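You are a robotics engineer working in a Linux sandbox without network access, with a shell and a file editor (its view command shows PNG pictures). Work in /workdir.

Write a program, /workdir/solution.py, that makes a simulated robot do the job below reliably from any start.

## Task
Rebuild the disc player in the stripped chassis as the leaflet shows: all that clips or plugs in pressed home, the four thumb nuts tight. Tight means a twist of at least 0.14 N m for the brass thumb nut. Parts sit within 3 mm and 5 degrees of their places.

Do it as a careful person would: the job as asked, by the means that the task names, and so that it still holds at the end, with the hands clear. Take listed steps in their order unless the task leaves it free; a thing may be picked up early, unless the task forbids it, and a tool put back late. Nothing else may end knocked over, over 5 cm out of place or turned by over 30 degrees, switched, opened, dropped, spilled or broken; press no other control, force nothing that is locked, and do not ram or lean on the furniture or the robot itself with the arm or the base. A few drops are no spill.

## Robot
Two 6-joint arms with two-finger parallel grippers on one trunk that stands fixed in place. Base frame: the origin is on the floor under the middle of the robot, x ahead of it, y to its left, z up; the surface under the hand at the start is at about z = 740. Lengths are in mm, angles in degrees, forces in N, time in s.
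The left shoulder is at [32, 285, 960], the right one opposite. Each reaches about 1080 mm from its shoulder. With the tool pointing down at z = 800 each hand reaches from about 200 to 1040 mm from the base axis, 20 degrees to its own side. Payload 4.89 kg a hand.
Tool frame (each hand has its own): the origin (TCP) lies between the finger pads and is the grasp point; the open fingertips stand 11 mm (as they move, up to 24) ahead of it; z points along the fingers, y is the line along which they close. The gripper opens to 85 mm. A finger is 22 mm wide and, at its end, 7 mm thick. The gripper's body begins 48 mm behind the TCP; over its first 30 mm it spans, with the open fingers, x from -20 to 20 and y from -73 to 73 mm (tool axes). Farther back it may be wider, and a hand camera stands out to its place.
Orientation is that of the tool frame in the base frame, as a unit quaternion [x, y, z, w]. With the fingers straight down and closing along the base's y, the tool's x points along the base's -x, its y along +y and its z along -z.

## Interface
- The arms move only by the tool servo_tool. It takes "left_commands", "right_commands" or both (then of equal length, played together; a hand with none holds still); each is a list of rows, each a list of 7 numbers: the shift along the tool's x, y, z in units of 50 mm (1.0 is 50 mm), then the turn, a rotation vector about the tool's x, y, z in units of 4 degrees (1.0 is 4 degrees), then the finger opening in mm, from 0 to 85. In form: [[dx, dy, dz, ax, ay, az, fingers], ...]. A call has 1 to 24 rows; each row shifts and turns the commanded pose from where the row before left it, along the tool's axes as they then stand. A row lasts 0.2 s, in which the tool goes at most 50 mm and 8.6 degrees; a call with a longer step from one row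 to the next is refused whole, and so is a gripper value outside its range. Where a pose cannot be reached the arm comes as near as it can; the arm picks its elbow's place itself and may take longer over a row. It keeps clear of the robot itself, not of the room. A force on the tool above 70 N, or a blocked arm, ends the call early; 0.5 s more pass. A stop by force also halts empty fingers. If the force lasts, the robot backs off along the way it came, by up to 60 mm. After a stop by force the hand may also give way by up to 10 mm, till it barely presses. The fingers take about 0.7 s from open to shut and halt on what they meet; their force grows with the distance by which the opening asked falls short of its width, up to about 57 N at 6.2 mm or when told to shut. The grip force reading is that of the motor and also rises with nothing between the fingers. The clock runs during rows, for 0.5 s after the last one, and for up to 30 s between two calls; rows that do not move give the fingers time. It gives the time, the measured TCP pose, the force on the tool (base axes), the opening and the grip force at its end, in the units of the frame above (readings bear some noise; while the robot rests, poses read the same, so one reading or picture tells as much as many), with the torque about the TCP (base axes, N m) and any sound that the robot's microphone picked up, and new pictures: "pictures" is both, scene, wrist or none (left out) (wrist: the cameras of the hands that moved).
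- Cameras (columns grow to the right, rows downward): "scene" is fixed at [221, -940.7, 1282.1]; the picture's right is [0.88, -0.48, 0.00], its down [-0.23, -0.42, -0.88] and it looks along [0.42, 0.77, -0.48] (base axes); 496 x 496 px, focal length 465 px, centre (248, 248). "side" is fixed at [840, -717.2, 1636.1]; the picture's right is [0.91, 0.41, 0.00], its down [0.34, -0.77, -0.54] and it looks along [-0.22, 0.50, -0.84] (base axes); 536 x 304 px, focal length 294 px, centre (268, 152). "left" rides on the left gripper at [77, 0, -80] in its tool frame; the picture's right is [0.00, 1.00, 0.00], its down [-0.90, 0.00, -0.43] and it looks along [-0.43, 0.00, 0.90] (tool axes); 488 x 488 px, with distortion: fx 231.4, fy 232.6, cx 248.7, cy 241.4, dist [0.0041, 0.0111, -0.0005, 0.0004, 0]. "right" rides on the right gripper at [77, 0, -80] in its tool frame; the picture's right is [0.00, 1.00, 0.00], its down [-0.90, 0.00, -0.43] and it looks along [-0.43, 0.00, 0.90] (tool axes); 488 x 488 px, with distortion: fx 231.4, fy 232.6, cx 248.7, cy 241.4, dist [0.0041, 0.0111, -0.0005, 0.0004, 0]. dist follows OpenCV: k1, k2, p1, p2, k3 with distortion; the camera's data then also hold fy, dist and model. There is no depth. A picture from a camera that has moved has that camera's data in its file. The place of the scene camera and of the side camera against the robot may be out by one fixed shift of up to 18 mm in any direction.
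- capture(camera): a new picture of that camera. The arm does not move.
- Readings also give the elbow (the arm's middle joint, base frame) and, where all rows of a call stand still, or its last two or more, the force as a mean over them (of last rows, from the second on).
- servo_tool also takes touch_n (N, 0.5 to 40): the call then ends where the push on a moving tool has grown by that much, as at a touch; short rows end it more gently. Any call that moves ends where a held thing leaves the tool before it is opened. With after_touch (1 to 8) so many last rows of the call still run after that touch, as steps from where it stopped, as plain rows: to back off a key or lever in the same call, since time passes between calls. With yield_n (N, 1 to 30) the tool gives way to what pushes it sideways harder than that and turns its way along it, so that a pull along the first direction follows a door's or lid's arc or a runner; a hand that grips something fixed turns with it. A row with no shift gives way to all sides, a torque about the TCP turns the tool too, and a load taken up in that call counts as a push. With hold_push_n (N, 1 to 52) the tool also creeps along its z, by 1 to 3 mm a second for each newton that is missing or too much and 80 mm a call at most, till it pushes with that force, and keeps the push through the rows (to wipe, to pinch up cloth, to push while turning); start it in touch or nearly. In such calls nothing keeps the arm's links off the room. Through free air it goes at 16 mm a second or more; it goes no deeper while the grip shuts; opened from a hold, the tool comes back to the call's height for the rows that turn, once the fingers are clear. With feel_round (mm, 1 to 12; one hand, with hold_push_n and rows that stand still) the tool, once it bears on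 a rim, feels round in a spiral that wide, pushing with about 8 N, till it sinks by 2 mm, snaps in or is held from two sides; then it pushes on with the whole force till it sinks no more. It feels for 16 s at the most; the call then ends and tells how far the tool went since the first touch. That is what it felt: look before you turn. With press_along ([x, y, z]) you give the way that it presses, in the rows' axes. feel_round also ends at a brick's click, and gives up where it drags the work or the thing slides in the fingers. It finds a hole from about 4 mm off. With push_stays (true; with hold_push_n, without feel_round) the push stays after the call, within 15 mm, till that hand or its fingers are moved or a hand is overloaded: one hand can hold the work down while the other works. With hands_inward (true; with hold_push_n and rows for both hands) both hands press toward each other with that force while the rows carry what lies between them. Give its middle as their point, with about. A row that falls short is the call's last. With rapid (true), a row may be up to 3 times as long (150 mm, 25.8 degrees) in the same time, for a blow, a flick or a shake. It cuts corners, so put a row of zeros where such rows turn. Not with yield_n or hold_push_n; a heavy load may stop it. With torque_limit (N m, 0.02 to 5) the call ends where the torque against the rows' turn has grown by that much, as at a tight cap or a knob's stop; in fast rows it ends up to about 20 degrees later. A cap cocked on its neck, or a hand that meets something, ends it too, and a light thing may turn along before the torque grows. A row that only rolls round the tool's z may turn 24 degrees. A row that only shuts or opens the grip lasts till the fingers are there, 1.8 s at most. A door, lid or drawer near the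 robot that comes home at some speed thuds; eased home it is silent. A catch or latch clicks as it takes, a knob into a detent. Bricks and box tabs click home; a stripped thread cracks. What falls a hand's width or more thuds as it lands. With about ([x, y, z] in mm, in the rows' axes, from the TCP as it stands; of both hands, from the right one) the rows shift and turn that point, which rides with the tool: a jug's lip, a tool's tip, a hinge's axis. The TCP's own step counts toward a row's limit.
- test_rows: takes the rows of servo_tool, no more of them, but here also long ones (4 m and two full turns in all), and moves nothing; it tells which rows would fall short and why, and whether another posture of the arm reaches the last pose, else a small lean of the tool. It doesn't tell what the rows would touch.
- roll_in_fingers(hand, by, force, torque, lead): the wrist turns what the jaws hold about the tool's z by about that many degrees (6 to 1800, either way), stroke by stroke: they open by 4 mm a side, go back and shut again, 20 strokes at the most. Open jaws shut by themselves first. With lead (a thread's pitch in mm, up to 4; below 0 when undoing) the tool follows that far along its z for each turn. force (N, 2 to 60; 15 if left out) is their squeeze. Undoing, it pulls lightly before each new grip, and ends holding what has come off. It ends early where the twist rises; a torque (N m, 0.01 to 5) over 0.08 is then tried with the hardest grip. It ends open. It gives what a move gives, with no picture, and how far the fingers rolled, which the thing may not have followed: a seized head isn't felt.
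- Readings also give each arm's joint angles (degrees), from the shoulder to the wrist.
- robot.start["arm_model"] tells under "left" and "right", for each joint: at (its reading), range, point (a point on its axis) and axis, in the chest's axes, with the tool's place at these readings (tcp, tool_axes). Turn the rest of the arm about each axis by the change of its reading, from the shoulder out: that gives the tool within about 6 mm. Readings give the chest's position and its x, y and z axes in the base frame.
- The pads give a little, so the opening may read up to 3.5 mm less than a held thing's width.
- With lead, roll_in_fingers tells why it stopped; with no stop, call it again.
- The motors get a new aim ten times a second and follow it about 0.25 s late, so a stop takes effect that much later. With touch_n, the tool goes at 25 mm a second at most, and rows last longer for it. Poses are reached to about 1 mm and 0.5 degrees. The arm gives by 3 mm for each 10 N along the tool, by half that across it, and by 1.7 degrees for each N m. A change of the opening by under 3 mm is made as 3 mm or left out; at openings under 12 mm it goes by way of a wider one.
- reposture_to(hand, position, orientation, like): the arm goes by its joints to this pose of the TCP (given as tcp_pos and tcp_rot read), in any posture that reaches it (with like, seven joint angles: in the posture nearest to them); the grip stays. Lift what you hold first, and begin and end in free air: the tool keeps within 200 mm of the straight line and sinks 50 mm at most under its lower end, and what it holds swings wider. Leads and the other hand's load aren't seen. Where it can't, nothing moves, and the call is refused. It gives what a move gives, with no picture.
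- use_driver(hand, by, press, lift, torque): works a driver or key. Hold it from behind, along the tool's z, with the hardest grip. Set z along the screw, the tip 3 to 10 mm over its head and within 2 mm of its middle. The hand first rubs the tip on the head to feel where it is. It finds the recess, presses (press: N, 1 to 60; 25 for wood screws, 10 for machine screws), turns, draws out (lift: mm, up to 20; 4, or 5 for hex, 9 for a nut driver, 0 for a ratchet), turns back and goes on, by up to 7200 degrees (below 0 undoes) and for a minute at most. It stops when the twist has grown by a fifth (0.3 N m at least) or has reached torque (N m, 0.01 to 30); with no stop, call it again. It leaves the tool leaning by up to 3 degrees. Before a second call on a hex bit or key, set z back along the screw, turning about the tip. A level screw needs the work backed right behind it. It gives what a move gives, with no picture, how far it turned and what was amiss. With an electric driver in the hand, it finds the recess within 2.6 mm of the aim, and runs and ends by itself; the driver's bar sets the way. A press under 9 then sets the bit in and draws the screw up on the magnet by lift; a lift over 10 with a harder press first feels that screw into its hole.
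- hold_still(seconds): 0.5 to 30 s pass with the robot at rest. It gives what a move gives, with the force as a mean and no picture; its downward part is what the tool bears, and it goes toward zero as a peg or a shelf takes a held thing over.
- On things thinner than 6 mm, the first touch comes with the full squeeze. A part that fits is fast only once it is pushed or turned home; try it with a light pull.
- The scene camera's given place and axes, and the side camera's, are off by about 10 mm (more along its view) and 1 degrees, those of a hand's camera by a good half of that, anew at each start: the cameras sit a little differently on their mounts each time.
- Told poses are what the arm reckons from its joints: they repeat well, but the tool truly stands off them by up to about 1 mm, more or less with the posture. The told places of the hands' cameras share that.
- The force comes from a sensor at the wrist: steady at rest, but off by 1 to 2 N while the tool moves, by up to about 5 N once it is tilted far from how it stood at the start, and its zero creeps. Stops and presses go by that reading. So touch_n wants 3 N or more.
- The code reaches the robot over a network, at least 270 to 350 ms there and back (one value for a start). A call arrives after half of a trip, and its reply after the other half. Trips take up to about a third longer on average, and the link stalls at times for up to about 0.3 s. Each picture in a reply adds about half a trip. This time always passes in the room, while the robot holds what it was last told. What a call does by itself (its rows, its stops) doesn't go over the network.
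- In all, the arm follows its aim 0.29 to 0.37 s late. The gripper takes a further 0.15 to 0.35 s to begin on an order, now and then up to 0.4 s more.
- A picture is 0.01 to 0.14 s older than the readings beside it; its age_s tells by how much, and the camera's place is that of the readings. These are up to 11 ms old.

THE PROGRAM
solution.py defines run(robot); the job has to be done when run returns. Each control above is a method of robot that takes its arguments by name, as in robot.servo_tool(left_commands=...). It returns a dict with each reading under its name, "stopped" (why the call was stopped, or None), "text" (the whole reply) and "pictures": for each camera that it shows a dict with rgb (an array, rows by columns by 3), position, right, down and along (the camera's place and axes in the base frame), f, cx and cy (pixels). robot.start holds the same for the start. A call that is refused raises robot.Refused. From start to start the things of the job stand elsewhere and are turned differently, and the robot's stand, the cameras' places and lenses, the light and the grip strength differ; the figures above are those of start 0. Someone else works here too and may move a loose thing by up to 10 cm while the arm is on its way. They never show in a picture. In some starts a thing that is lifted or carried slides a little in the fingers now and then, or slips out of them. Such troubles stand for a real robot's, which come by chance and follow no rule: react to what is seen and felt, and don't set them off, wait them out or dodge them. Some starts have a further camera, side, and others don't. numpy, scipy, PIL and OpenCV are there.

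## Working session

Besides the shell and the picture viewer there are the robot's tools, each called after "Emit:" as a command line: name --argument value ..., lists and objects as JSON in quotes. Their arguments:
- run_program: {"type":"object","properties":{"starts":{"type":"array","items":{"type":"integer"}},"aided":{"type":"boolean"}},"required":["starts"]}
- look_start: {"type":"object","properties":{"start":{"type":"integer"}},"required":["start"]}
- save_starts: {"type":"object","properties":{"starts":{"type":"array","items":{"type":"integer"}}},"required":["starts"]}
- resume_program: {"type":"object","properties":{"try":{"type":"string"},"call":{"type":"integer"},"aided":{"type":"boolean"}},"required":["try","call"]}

Start 0 reads:
t: 0.0
left_tcp_pos: [645.8, 163.1, 1009.0]
left_tcp_rot: [0.0, 1.0, -0.001, 0.0]
left_contact_force: [0.0, 0.0, 0.0]
left_moment: [0.0, 0.0, 0.0]
left_opening: 85.2
left_finger_force: 0.0
left_joint angles: [11.6, 20.4, 0.0, 85.5, 105.9, 89.9, 11.6]
left_elbow: [204.1, 383.0, 1358.0]
right_tcp_pos: [552.6, -342.2, 1043.7]
right_tcp_rot: [-0.001, 1.0, 0.0, 0.0]
right_contact_force: [0.0, 0.0, 0.0]
right_moment: [0.0, 0.0, 0.0]
right_opening: 85.2
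right_finger_force: 0.0
right_joint angles: [-6.6, 0.1, 0.0, 104.5, 104.6, 90.0, -6.7]
right_elbow: [62.0, -412.9, 1384.9]
chest position: [-0.0, -0.0, 960.0]
chest axes: [[1.0, 0.0004, 0.0], [-0.0004, 1.0, 0.0], [0.0, 0.0, 1.0]]
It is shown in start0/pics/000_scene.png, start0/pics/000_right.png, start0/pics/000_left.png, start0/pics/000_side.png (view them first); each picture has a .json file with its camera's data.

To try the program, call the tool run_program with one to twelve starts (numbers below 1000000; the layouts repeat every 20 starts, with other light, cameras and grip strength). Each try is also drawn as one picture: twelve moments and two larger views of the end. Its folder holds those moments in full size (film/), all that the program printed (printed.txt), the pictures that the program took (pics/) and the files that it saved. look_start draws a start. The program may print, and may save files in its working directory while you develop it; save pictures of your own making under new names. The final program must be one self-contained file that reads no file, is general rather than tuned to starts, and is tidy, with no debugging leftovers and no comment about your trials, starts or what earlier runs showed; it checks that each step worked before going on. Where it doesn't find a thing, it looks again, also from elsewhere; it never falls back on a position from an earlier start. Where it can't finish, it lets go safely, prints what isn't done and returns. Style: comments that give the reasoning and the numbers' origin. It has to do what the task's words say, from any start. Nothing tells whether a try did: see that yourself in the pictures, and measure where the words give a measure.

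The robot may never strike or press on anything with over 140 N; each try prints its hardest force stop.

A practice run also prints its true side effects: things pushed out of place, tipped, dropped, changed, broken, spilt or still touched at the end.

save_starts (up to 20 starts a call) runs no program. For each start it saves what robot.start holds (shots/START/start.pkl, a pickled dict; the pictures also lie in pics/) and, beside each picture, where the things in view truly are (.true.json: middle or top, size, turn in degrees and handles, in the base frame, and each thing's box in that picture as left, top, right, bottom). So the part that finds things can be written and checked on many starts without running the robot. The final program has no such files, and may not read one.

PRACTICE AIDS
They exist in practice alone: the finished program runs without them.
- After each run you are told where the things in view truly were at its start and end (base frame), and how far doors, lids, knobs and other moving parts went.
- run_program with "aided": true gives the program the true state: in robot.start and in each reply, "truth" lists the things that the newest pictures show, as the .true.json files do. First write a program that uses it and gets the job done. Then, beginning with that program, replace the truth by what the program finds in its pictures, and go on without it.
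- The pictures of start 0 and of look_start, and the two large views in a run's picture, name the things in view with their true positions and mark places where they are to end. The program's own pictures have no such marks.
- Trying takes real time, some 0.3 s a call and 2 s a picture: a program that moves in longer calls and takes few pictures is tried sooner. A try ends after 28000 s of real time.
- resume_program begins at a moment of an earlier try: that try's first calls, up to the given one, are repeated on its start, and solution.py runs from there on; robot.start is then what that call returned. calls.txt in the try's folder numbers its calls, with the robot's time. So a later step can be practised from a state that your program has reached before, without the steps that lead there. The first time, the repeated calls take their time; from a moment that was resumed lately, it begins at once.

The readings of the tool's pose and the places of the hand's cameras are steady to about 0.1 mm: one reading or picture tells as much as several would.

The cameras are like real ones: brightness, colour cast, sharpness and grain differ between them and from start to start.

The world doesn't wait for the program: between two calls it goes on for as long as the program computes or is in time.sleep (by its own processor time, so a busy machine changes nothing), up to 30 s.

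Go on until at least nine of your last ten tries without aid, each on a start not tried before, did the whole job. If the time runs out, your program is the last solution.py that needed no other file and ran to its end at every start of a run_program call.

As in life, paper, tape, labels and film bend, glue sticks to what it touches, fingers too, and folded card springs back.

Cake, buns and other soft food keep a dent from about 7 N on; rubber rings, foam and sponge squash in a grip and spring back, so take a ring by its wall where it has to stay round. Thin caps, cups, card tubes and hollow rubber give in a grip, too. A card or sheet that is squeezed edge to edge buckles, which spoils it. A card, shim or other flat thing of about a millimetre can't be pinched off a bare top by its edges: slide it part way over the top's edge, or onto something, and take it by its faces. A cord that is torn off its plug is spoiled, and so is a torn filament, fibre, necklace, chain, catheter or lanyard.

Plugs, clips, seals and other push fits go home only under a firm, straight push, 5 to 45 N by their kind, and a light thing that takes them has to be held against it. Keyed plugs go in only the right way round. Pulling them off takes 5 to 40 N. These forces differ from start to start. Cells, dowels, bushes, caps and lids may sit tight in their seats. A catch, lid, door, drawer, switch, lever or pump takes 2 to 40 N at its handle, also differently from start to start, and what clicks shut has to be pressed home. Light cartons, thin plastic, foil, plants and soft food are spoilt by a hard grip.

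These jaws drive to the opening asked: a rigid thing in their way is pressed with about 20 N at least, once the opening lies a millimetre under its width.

```bash
cd /workdir && ls -laR . | head -50 && cat start0/pics/*.json
```

```text
.:
total 16
drwxr-xr-x  4 agent agent 4096 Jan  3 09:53 .
drwxr-xr-x 22 root  root  4096 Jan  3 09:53 ..
drwxr-xr-x  2 agent agent 4096 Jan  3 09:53 pics
drwxr-xr-x  3 agent agent 4096 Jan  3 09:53 start0

./pics:
total 8
drwxr-xr-x 2 agent agent 4096 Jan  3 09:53 .
drwxr-xr-x 4 agent agent 4096 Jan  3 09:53 ..

./start0:
total 12
drwxr-xr-x 3 agent agent 4096 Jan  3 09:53 .
drwxr-xr-x 4 agent agent 4096 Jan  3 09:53 ..
drwxr-xr-x 2 agent agent 4096 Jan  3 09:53 pics

./start0/pics:
total 1340
drwxr-xr-x 2 agent agent   4096 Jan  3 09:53 .
drwxr-xr-x 3 agent agent   4096 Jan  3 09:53 ..
-rw-r--r-- 1 agent agent    272 Jan  1  1970 000_left.json
-rw-r--r-- 1 agent agent 305621 Jan  1  1970 000_left.png
-rw-r--r-- 1 agent agent    269 Jan  1  1970 000_right.json
-rw-r--r-- 1 agent agent 310491 Jan  1  1970 000_right.png
-rw-r--r-- 1 agent agent    195 Jan  1  1970 000_scene.json
-rw-r--r-- 1 agent agent 426427 Jan  1  1970 000_scene.png
-rw-r--r-- 1 agent agent    194 Jan  1  1970 000_side.json
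-rw-r--r-- 1 agent agent 297315 Jan  1  1970 000_side.png
{"position": [568.8, 163.6, 1089.9], "right": [-0.0011, 1.0, -0.001], "down": [0.9027, 0.0014, 0.4302], "along": [0.4302, -0.0005, -0.9027], "f": 231.4, "cx": 248.7, "cy": 241.4, "fy": 232.6, "dist": [0.0041, 0.0111, -0.0005, 0.0004, 0], "model": "radial", "age_s": 0.056}{"position": [474.8, -342.2, 1124.0], "right": [-0.0009, 1.0, 0.0], "down": [0.9031, 0.0009, 0.4294], "along": [0.4294, 0.0004, -0.9031], "f": 231.4, "cx": 248.7, "cy": 241.4, "fy": 232.6, "dist": [0.0041, 0.0111, -0.0005, 0.0004, 0], "model": "radial", "age_s": 0.048}{"position": [221.0, -940.7, 1282.1], "right": [0.878, -0.4787, 0.0], "down": [-0.2314, -0.4245, -0.8754], "along": [0.419, 0.7686, -0.4835], "f": 465.2, "cx": 248.0, "cy": 248.0, "age_s": 0.059}{"position": [840.0, -717.2, 1636.1], "right": [0.912, 0.4102, 0.0], "down": [0.3444, -0.7656, -0.5434], "along": [-0.2229, 0.4956, -0.8395], "f": 293.6, "cx": 268.0, "cy": 152.0, "age_s": 0.08}
```

View /workdir/start0/pics/000_scene.png

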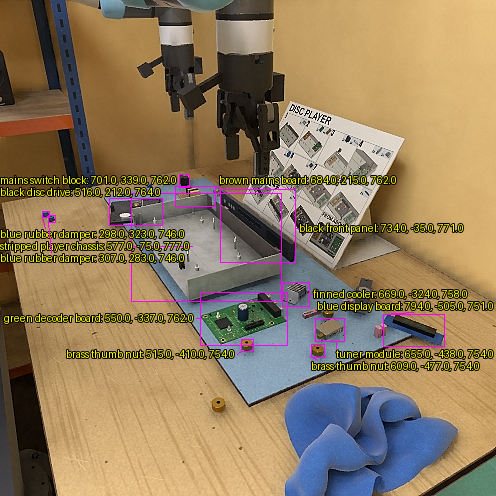

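View /workdir/start0/pics/000_right.png

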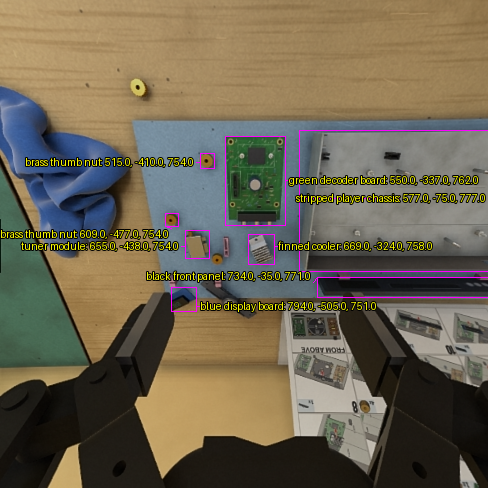

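View /workdir/start0/pics/000_left.png

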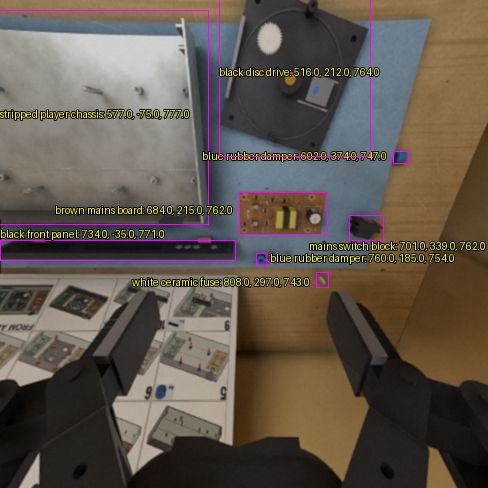

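View /workdir/start0/pics/000_side.png

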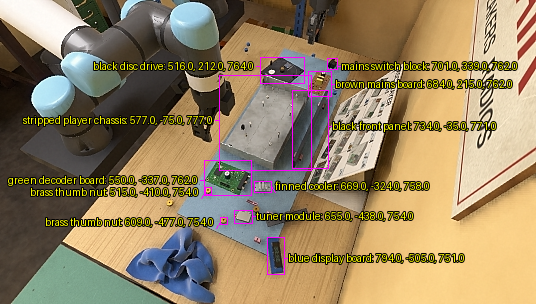

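Emit:
save_starts --starts '[0,1,2,3,4,5,6,7,8,9,10,11,12,13,14,15,16,17,18,19]'

```text
shots/0: start.pkl, pics/000_scene.true.json, pics/000_right.true.json, pics/000_left.true.json, pics/000_side.true.json
shots/1: start.pkl, pics/000_scene.true.json, pics/000_right.true.json, pics/000_left.true.json, pics/000_side.true.json
shots/2: start.pkl, pics/000_scene.true.json, pics/000_right.true.json, pics/000_left.true.json, pics/000_side.true.json
shots/3: start.pkl, pics/000_scene.true.json, pics/000_right.true.json, pics/000_left.true.json, pics/000_side.true.json
shots/4: start.pkl, pics/000_scene.true.json, pics/000_right.true.json, pics/000_left.true.json, pics/000_side.true.json
shots/5: start.pkl, pics/000_scene.true.json, pics/000_right.true.json, pics/000_left.true.json, pics/000_side.true.json
shots/6: start.pkl, pics/000_scene.true.json, pics/000_right.true.json, pics/000_left.true.json, pics/000_side.true.json
shots/7: start.pkl, pics/000_scene.true.json, pics/000_right.true.json, pics/000_left.true.json, pics/000_side.true.json
shots/8: start.pkl, pics/000_scene.true.json, pics/000_right.true.json, pics/000_left.true.json, pics/000_side.true.json
shots/9: start.pkl, pics/000_scene.true.json, pics/000_right.true.json, pics/000_left.true.json, pics/000_side.true.json
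shots/10: start.pkl, pics/000_scene.true.json, pics/000_right.true.json, pics/000_left.true.json, pics/000_side.true.json
shots/11: start.pkl, pics/000_scene.true.json, pics/000_right.true.json, pics/000_left.true.json, pics/000_side.true.json
shots/12: start.pkl, pics/000_scene.true.json, pics/000_right.true.json, pics/000_left.true.json, pics/000_side.true.json
shots/13: start.pkl, pics/000_scene.true.json, pics/000_right.true.json, pics/000_left.true.json, pics/000_side.true.json
shots/14: start.pkl, pics/000_scene.true.json, pics/000_right.true.json, pics/000_left.true.json, pics/000_side.true.json
shots/15: start.pkl, pics/000_scene.true.json, pics/000_right.true.json, pics/000_left.true.json, pics/000_side.true.json
shots/16: start.pkl, pics/000_scene.true.json, pics/000_right.true.json, pics/000_left.true.json, pics/000_side.true.json
shots/17: start.pkl, pics/000_scene.true.json, pics/000_right.true.json, pics/000_left.true.json, pics/000_side.true.json
shots/18: start.pkl, pics/000_scene.true.json, pics/000_right.true.json, pics/000_left.true.json, pics/000_side.true.json
shots/19: start.pkl, pics/000_scene.true.json, pics/000_right.true.json, pics/000_left.true.json, pics/000_side.true.json
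```

```bash
cd /workdir; nproc; free -g; python3 -c "import cv2, scipy, numpy, PIL; print(cv2.__version__, scipy.__version__, numpy.__version__, PIL.__version__)"; python3 --version; pip list 2>/dev/null; which gcc g++ cc
```

```text
2
               total        used        free      shared  buff/cache   available
Mem:               3           0           3           0           0           3
Swap:              0           0           0
4.12.0 1.16.1 2.3.5 12.3.0
Python 3.13.15which: no gcc in (/usr/local/sbin:/usr/local/bin:/usr/sbin:/usr/bin:/sbin:/bin)
which: no g++ in (/usr/local/sbin:/usr/local/bin:/usr/sbin:/usr/bin:/sbin:/bin)
which: no cc in (/usr/local/sbin:/usr/local/bin:/usr/sbin:/usr/bin:/sbin:/bin)
```

```bash
cd /workdir && ls -R shots/0 && for f in shots/0/pics/*.true.json; do echo $f; cat $f; echo; done
```

```text
shots/0:
pics
start.pkl

shots/0/pics:
000_left.json
000_left.png
000_left.true.json
000_right.json
000_right.png
000_right.true.json
000_scene.json
000_scene.png
000_scene.true.json
000_side.json
000_side.png
000_side.true.json
shots/0/pics/000_left.true.json
{"time_s": 0.0, "things": [{"name": "stripped player chassis", "centre": [577.0, -75.0, 777.0], "size": [361.0, 200.0, 59.0], "yaw": -90.0, "tilt": 0, "foot_top_z": [748.0, 807.0], "box": [-9, 10, 208, 224]}, {"name": "mains switch block", "centre": [701.0, 339.0, 762.0], "size": [38.0, 28.0, 28.0], "yaw": 77.0, "tilt": 0, "foot_top_z": [748.0, 776.0], "box": [349, 215, 383, 240]}, {"name": "blue rubber damper", "centre": [298.0, 323.0, 746.0], "size": [16.0, 16.0, 12.0], "yaw": 168.0, "tilt": 0, "foot_top_z": [740.0, 752.0]}, {"name": "blue rubber damper", "centre": [307.0, 283.0, 746.0], "size": [16.0, 16.0, 12.0], "yaw": -122.0, "tilt": 0, "foot_top_z": [740.0, 752.0]}, {"name":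 "blue rubber damper", "centre": [760.0, 185.0, 754.0], "size": [16.0, 16.0, 12.0], "yaw": -33.0, "tilt": 0, "foot_top_z": [748.0, 760.0], "box": [256, 253, 266, 265]}, {"name": "blue rubber damper", "centre": [602.0, 374.0, 747.0], "size": [16.0, 16.0, 12.0], "yaw": -180.0, "tilt": 90, "foot_top_z": [737.0, 758.0], "box": [393, 151, 408, 163]}, {"name": "black disc drive", "centre": [516.0, 212.0, 764.0], "size": [136.0, 136.0, 32.0], "yaw": -16.0, "tilt": 0, "foot_top_z": [748.0, 780.0], "box": [219, -11, 370, 156]}, {"name": "blue display board", "centre": [794.0, -505.0, 751.0], "size": [100.0, 10.0, 36.0], "yaw": -58.0, "tilt": 97, "foot_top_z": [740.0, 762.0]}, {"name": "black front panel", "centre": [734.0, -35.0, 771.0], "size": [355.0, 10.0, 46.0], "yaw": -90.0, "tilt": 0, "foot_top_z": [748.0, 794.0], "box": [0, 240, 235, 260]}, {"name": "brown mains board", "centre": [684.0, 215.0, 762.0], "size": [68.0, 130.0, 28.0], "yaw": 0.0, "tilt": 0, "foot_top_z": [748.0, 776.0], "box": [239, 192, 327, 234]}, {"name": "green decoder board", "centre": [550.0, -337.0, 762.0], "size": [88.0, 136.0, 28.0], "yaw": -90.0, "tilt": 0, "foot_top_z": [748.0, 776.0]}, {"name": "white ceramic fuse", "centre": [808.0, 297.0, 743.0], "size": [32.0, 6.0, 6.0], "yaw": -143.0, "tilt": 135, "foot_top_z": [739.0, 747.0], "box": [316, 272, 328, 287]}, {"name": "finned cooler", "centre": [669.0, -324.0, 758.0], "size": [54.0, 28.0, 21.0], "yaw": 25.0, "tilt": 0, "foot_top_z": [748.0, 769.0]}, {"name": "tuner module", "centre": [655.0, -438.0, 754.0], "size": [12.0, 51.0, 33.0], "yaw": 167.0, "tilt": 90, "foot_top_z": [748.0, 760.0]}, {"name": "brass thumb nut", "centre": [515.0, -410.0, 754.0], "size": [19.0, 19.0, 13.0], "yaw": -179.0, "tilt": 0, "foot_top_z": [748.0, 761.0]}, {"name": "brass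 thumb nut", "centre": [609.0, -477.0, 754.0], "size": [19.0, 19.0, 13.0], "yaw": 46.0, "tilt": 0, "foot_top_z": [748.0, 761.0]}]}
shots/0/pics/000_right.true.json
{"time_s": 0.0, "things": [{"name": "stripped player chassis", "centre": [577.0, -75.0, 777.0], "size": [361.0, 200.0, 59.0], "yaw": -90.0, "tilt": 0, "foot_top_z": [748.0, 807.0], "box": [299, 130, 500, 271]}, {"name": "mains switch block", "centre": [701.0, 339.0, 762.0], "size": [38.0, 28.0, 28.0], "yaw": 77.0, "tilt": 0, "foot_top_z": [748.0, 776.0]}, {"name": "blue rubber damper", "centre": [298.0, 323.0, 746.0], "size": [16.0, 16.0, 12.0], "yaw": 168.0, "tilt": 0, "foot_top_z": [740.0, 752.0]}, {"name": "blue rubber damper", "centre": [307.0, 283.0, 746.0], "size": [16.0, 16.0, 12.0], "yaw": -122.0, "tilt": 0, "foot_top_z": [740.0, 752.0]}, {"name": "blue rubber damper", "centre": [760.0, 185.0, 754.0], "size": [16.0, 16.0, 12.0], "yaw": -33.0, "tilt": 0, "foot_top_z": [748.0, 760.0]}, {"name": "blue rubber damper", "centre": [602.0, 374.0, 747.0], "size": [16.0, 16.0, 12.0], "yaw": -180.0, "tilt": 90, "foot_top_z": [737.0, 758.0]}, {"name": "black disc drive", "centre": [516.0, 212.0, 764.0], "size": [136.0, 136.0, 32.0], "yaw": -16.0, "tilt": 0, "foot_top_z": [748.0, 780.0]}, {"name": "blue display board", "centre": [794.0, -505.0, 751.0], "size": [100.0, 10.0, 36.0], "yaw": -58.0, "tilt": 97, "foot_top_z": [740.0, 762.0], "box": [171, 287, 196, 311]}, {"name": "black front panel", "centre": [734.0, -35.0, 771.0], "size": [355.0, 10.0, 46.0], "yaw": -90.0, "tilt": 0, "foot_top_z": [748.0, 794.0], "box": [317, 277, 498, 297]}, {"name": "brown mains board", "centre": [684.0, 215.0, 762.0], "size": [68.0, 130.0, 28.0], "yaw": 0.0, "tilt": 0, "foot_top_z": [748.0, 776.0]}, {"name": "green decoder board", "centre":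 [550.0, -337.0, 762.0], "size": [88.0, 136.0, 28.0], "yaw": -90.0, "tilt": 0, "foot_top_z": [748.0, 776.0], "box": [225, 136, 285, 225]}, {"name": "white ceramic fuse", "centre": [808.0, 297.0, 743.0], "size": [32.0, 6.0, 6.0], "yaw": -143.0, "tilt": 135, "foot_top_z": [739.0, 747.0]}, {"name": "finned cooler", "centre": [669.0, -324.0, 758.0], "size": [54.0, 28.0, 21.0], "yaw": 25.0, "tilt": 0, "foot_top_z": [748.0, 769.0], "box": [248, 234, 274, 264]}, {"name": "tuner module", "centre": [655.0, -438.0, 754.0], "size": [12.0, 51.0, 33.0], "yaw": 167.0, "tilt": 90, "foot_top_z": [748.0, 760.0], "box": [185, 230, 209, 258]}, {"name": "brass thumb nut", "centre": [515.0, -410.0, 754.0], "size": [19.0, 19.0, 13.0], "yaw": -179.0, "tilt": 0, "foot_top_z": [748.0, 761.0], "box": [200, 153, 214, 168]}, {"name": "brass thumb nut", "centre": [609.0, -477.0, 754.0], "size": [19.0, 19.0, 13.0], "yaw": 46.0, "tilt": 0, "foot_top_z": [748.0, 761.0], "box": [165, 213, 178, 226]}]}
shots/0/pics/000_scene.true.json
{"time_s": 0.0, "things": [{"name": "stripped player chassis", "centre": [577.0, -75.0, 777.0], "size": [361.0, 200.0, 59.0], "yaw": -90.0, "tilt": 0, "foot_top_z": [748.0, 807.0], "box": [131, 193, 281, 301]}, {"name": "mains switch block", "centre": [701.0, 339.0, 762.0], "size": [38.0, 28.0, 28.0], "yaw": 77.0, "tilt": 0, "foot_top_z": [748.0, 776.0], "box": [179, 174, 189, 187]}, {"name": "blue rubber damper", "centre": [298.0, 323.0, 746.0], "size": [16.0, 16.0, 12.0], "yaw": 168.0, "tilt": 0, "foot_top_z": [740.0, 752.0], "box": [42, 211, 49, 217]}, {"name": "blue rubber damper", "centre": [307.0, 283.0, 746.0], "size": [16.0, 16.0, 12.0], "yaw": -122.0, "tilt": 0, "foot_top_z": [740.0, 752.0], "box": [48, 215, 55, 222]}, {"name": "blue rubber damper", "centre": [760.0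, 185.0, 754.0], "size": [16.0, 16.0, 12.0], "yaw": -33.0, "tilt": 0, "foot_top_z": [748.0, 760.0]}, {"name": "blue rubber damper", "centre": [602.0, 374.0, 747.0], "size": [16.0, 16.0, 12.0], "yaw": -180.0, "tilt": 90, "foot_top_z": [737.0, 758.0]}, {"name": "black disc drive", "centre": [516.0, 212.0, 764.0], "size": [136.0, 136.0, 32.0], "yaw": -16.0, "tilt": 0, "foot_top_z": [748.0, 780.0], "box": [109, 198, 162, 225]}, {"name": "blue display board", "centre": [794.0, -505.0, 751.0], "size": [100.0, 10.0, 36.0], "yaw": -58.0, "tilt": 97, "foot_top_z": [740.0, 762.0], "box": [383, 314, 444, 346]}, {"name": "black front panel", "centre": [734.0, -35.0, 771.0], "size": [355.0, 10.0, 46.0], "yaw": -90.0, "tilt": 0, "foot_top_z": [748.0, 794.0], "box": [220, 189, 295, 262]}, {"name": "brown mains board", "centre": [684.0, 215.0, 762.0], "size": [68.0, 130.0, 28.0], "yaw": 0.0, "tilt": 0, "foot_top_z": [748.0, 776.0], "box": [175, 186, 215, 206]}, {"name": "green decoder board", "centre": [550.0, -337.0, 762.0], "size": [88.0, 136.0, 28.0], "yaw": -90.0, "tilt": 0, "foot_top_z": [748.0, 776.0], "box": [200, 292, 287, 345]}, {"name": "white ceramic fuse", "centre": [808.0, 297.0, 743.0], "size": [32.0, 6.0, 6.0], "yaw": -143.0, "tilt": 135, "foot_top_z": [739.0, 747.0]}, {"name": "finned cooler", "centre": [669.0, -324.0, 758.0], "size": [54.0, 28.0, 21.0], "yaw": 25.0, "tilt": 0, "foot_top_z": [748.0, 769.0], "box": [282, 282, 309, 306]}, {"name": "tuner module", "centre": [655.0, -438.0, 754.0], "size": [12.0, 51.0, 33.0], "yaw": 167.0, "tilt": 90, "foot_top_z": [748.0, 760.0], "box": [315, 318, 344, 341]}, {"name": "brass thumb nut", "centre": [515.0, -410.0, 754.0], "size": [19.0, 19.0, 13.0], "yaw": -179.0, "tilt": 0, "foot_top_z": [748.0, 761.0], "box": [241, 339, 253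, 351]}, {"name": "brass thumb nut", "centre": [609.0, -477.0, 754.0], "size": [19.0, 19.0, 13.0], "yaw": 46.0, "tilt": 0, "foot_top_z": [748.0, 761.0], "box": [311, 344, 324, 357]}]}
shots/0/pics/000_side.true.json
{"time_s": 0.0, "things": [{"name": "stripped player chassis", "centre": [577.0, -75.0, 777.0], "size": [361.0, 200.0, 59.0], "yaw": -90.0, "tilt": 0, "foot_top_z": [748.0, 807.0], "box": [219, 75, 311, 170]}, {"name": "mains switch block", "centre": [701.0, 339.0, 762.0], "size": [38.0, 28.0, 28.0], "yaw": 77.0, "tilt": 0, "foot_top_z": [748.0, 776.0], "box": [327, 58, 337, 69]}, {"name": "blue rubber damper", "centre": [298.0, 323.0, 746.0], "size": [16.0, 16.0, 12.0], "yaw": 168.0, "tilt": 0, "foot_top_z": [740.0, 752.0]}, {"name": "blue rubber damper", "centre": [307.0, 283.0, 746.0], "size": [16.0, 16.0, 12.0], "yaw": -122.0, "tilt": 0, "foot_top_z": [740.0, 752.0]}, {"name": "blue rubber damper", "centre": [760.0, 185.0, 754.0], "size": [16.0, 16.0, 12.0], "yaw": -33.0, "tilt": 0, "foot_top_z": [748.0, 760.0]}, {"name": "blue rubber damper", "centre": [602.0, 374.0, 747.0], "size": [16.0, 16.0, 12.0], "yaw": -180.0, "tilt": 90, "foot_top_z": [737.0, 758.0]}, {"name": "black disc drive", "centre": [516.0, 212.0, 764.0], "size": [136.0, 136.0, 32.0], "yaw": -16.0, "tilt": 0, "foot_top_z": [748.0, 780.0], "box": [260, 57, 304, 83]}, {"name": "blue display board", "centre": [794.0, -505.0, 751.0], "size": [100.0, 10.0, 36.0], "yaw": -58.0, "tilt": 97, "foot_top_z": [740.0, 762.0], "box": [267, 237, 284, 274]}, {"name": "black front panel", "centre": [734.0, -35.0, 771.0], "size": [355.0, 10.0, 46.0], "yaw": -90.0, "tilt": 0, "foot_top_z": [748.0, 794.0], "box": [292, 90, 328, 168]}, {"name": "brown mains board", "centre": [684.0, 215.0, 762.0], "size": [68.0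, 130.0, 28.0], "yaw": 0.0, "tilt": 0, "foot_top_z": [748.0, 776.0], "box": [308, 71, 331, 96]}, {"name": "green decoder board", "centre": [550.0, -337.0, 762.0], "size": [88.0, 136.0, 28.0], "yaw": -90.0, "tilt": 0, "foot_top_z": [748.0, 776.0], "box": [204, 160, 251, 195]}, {"name": "white ceramic fuse", "centre": [808.0, 297.0, 743.0], "size": [32.0, 6.0, 6.0], "yaw": -143.0, "tilt": 135, "foot_top_z": [739.0, 747.0]}, {"name": "finned cooler", "centre": [669.0, -324.0, 758.0], "size": [54.0, 28.0, 21.0], "yaw": 25.0, "tilt": 0, "foot_top_z": [748.0, 769.0], "box": [254, 181, 271, 192]}, {"name": "tuner module", "centre": [655.0, -438.0, 754.0], "size": [12.0, 51.0, 33.0], "yaw": 167.0, "tilt": 90, "foot_top_z": [748.0, 760.0], "box": [234, 210, 252, 223]}, {"name": "brass thumb nut", "centre": [515.0, -410.0, 754.0], "size": [19.0, 19.0, 13.0], "yaw": -179.0, "tilt": 0, "foot_top_z": [748.0, 761.0], "box": [205, 187, 211, 194]}, {"name": "brass thumb nut", "centre": [609.0, -477.0, 754.0], "size": [19.0, 19.0, 13.0], "yaw": 46.0, "tilt": 0, "foot_top_z": [748.0, 761.0], "box": [220, 217, 227, 224]}]}
```

```bash
cd /workdir && python3 -c "
import pickle
s=pickle.load(open('shots/0/start.pkl','rb'))
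for k,v in s.items():
    if k=='pictures':
        for c,p in v.items():
            print(c,{a:(b.shape if hasattr(b,'shape') and b.ndim>1 else b) for a,b in p.items()})
    else: print(k,repr(v))
"
```

```text
stopped None
text 't: 0.0\nleft_tcp_pos: [645.8, 163.1, 1009.0]\nleft_tcp_rot: [0.0, 1.0, -0.001, 0.0]\nleft_contact_force: [0.0, 0.0, 0.0]\nleft_moment: [0.0, 0.0, 0.0]\nleft_opening: 85.2\nleft_finger_force: 0.0\nleft_joint angles: [11.6, 20.4, 0.0, 85.5, 105.9, 89.9, 11.6]\nleft_elbow: [204.1, 383.0, 1358.0]\nright_tcp_pos: [552.6, -342.2, 1043.7]\nright_tcp_rot: [-0.001, 1.0, 0.0, 0.0]\nright_contact_force: [0.0, 0.0, 0.0]\nright_moment: [0.0, 0.0, 0.0]\nright_opening: 85.2\nright_finger_force: 0.0\nright_joint angles: [-6.6, 0.1, 0.0, 104.5, 104.6, 90.0, -6.7]\nright_elbow: [62.0, -412.9, 1384.9]\nchest position: [-0.0, -0.0, 960.0]\nchest axes: [[1.0, 0.0004, 0.0], [-0.0004, 1.0, 0.0], [0.0, 0.0, 1.0]]'
t 0.0
left_tcp_pos [645.8, 163.1, 1009.0]
left_tcp_rot [0.0, 1.0, -0.001, 0.0]
left_contact_force [0.0, 0.0, 0.0]
left_moment [0.0, 0.0, 0.0]
left_opening 85.2
left_finger_force 0.0
left_joint angles [11.6, 20.4, 0.0, 85.5, 105.9, 89.9, 11.6]
left_elbow [204.1, 383.0, 1358.0]
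right_tcp_pos [552.6, -342.2, 1043.7]
right_tcp_rot [-0.001, 1.0, 0.0, 0.0]
right_contact_force [0.0, 0.0, 0.0]
right_moment [0.0, 0.0, 0.0]
right_opening 85.2
right_finger_force 0.0
right_joint angles [-6.6, 0.1, 0.0, 104.5, 104.6, 90.0, -6.7]
right_elbow [62.0, -412.9, 1384.9]
chest position [-0.0, -0.0, 960.0]
chest axes [[1.0, 0.0004, 0.0], [-0.0004, 1.0, 0.0], [0.0, 0.0, 1.0]]
scene {'position': array([ 221. , -940.7, 1282.1]), 'right': array([ 0.878 , -0.4787,  0.    ]), 'down': array([-0.2314, -0.4245, -0.8754]), 'along': array([ 0.419 ,  0.7686, -0.4835]), 'f': 465.2, 'cx': 248.0, 'cy': 248.0, 'age_s': 0.059, 'rgb': (496, 496, 3)}
right {'position': array([ 474.8, -342.2, 1124. ]), 'right': array([-9.e-04,  1.e+00,  0.e+00]), 'down': array([9.031e-01, 9.000e-04, 4.294e-01]), 'along': array([ 4.294e-01,  4.000e-04, -9.031e-01]), 'f': 231.4, 'cx': 248.7, 'cy': 241.4, 'fy': 232.6, 'dist': array([ 0.0041,  0.0111, -0.0005,  0.0004,  0.    ]), 'model': 'radial', 'age_s': 0.048, 'rgb': (488, 488, 3)}
left {'position': array([ 568.8,  163.6, 1089.9]), 'right': array([-0.0011,  1.    , -0.001 ]), 'down': array([0.9027, 0.0014, 0.4302]), 'along': array([ 4.302e-01, -5.000e-04, -9.027e-01]), 'f': 231.4, 'cx': 248.7, 'cy': 241.4, 'fy': 232.6, 'dist': array([ 0.0041,  0.0111, -0.0005,  0.0004,  0.    ]), 'model': 'radial', 'age_s': 0.056, 'rgb': (488, 488, 3)}
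side {'position': array([ 840. , -717.2, 1636.1]), 'right': array([0.912 , 0.4102, 0.    ]), 'down': array([ 0.3444, -0.7656, -0.5434]), 'along': array([-0.2229,  0.4956, -0.8395]), 'f': 293.6, 'cx': 268.0, 'cy': 152.0, 'age_s': 0.08, 'rgb': (304, 536, 3)}
arm_model {'left': {'at': [11.58, 20.42, 0.0, 85.45, 105.88, 89.93, 11.61], 'range': [[-170.0, 170.0], [-95.0, 112.0], [0.0, 0.0], [2.0, 164.0], [-66.0, 273.0], [-170.0, 170.0], [-175.0, 175.0]], 'point': [[60.0, 420.0, 0.0], [32.3, 284.8, 0.0], [32.3, 284.8, 0.0], [203.8, 383.4, 398.3], [573.2, 307.7, 291.1], [547.7, 183.3, 291.1], [645.7, 163.1, 191.1]], 'axis': [[0.0, 0.0, -1.0], [0.2007, 0.9796, 0.0], [0.0, 0.0, 0.0], [0.2007, 0.9796, 0.0], [-0.2007, -0.9796, 0.0], [0.9796, -0.2007, 0.0002], [0.0001, 0.0012, 1.0]], 'slides': [False, False, False, False, False, False, False], 'tcp': [645.7, 162.9, 49.1], 'tool_axes': [[-1.0, -0.0005, 0.0001], [-0.0005, 1.0, -0.0012], [-0.0001, -0.0012, -1.0]]}, 'right': {'at': [-6.65, 0.12, 0.0, 104.52, 104.61, 90.01, -6.69], 'range': [[-170.0, 170.0], [-95.0, 112.0], [0.0, 0.0], [2.0, 164.0], [-66.0, 273.0], [-170.0, 170.0], [-175.0, 175.0]], 'point': [[60.0, -420.0, 0.0], [76.0, -282.9, 0.0], [76.0, -282.9, 0.0], [61.7, -413.2, 425.0], [438.4, -457.1, 325.9], [453.1, -330.9, 325.9], [552.4, -342.5, 225.8]], 'axis': [[0.0, 0.0, 1.0], [0.1158, 0.9933, 0.0], [0.0, 0.0, 0.0], [0.1158, 0.9933, 0.0], [-0.1158, -0.9933, 0.0], [-0.9933, 0.1158, 0.0006], [-0.0006, -0.0001, -1.0]], 'slides': [False, False, False, False, False, False, False], 'tcp': [552.3, -342.5, 83.8], 'tool_axes': [[-1.0, -0.0007, 0.0006], [-0.0007, 1.0, -0.0001], [-0.0006, -0.0001, -1.0]]}}
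```

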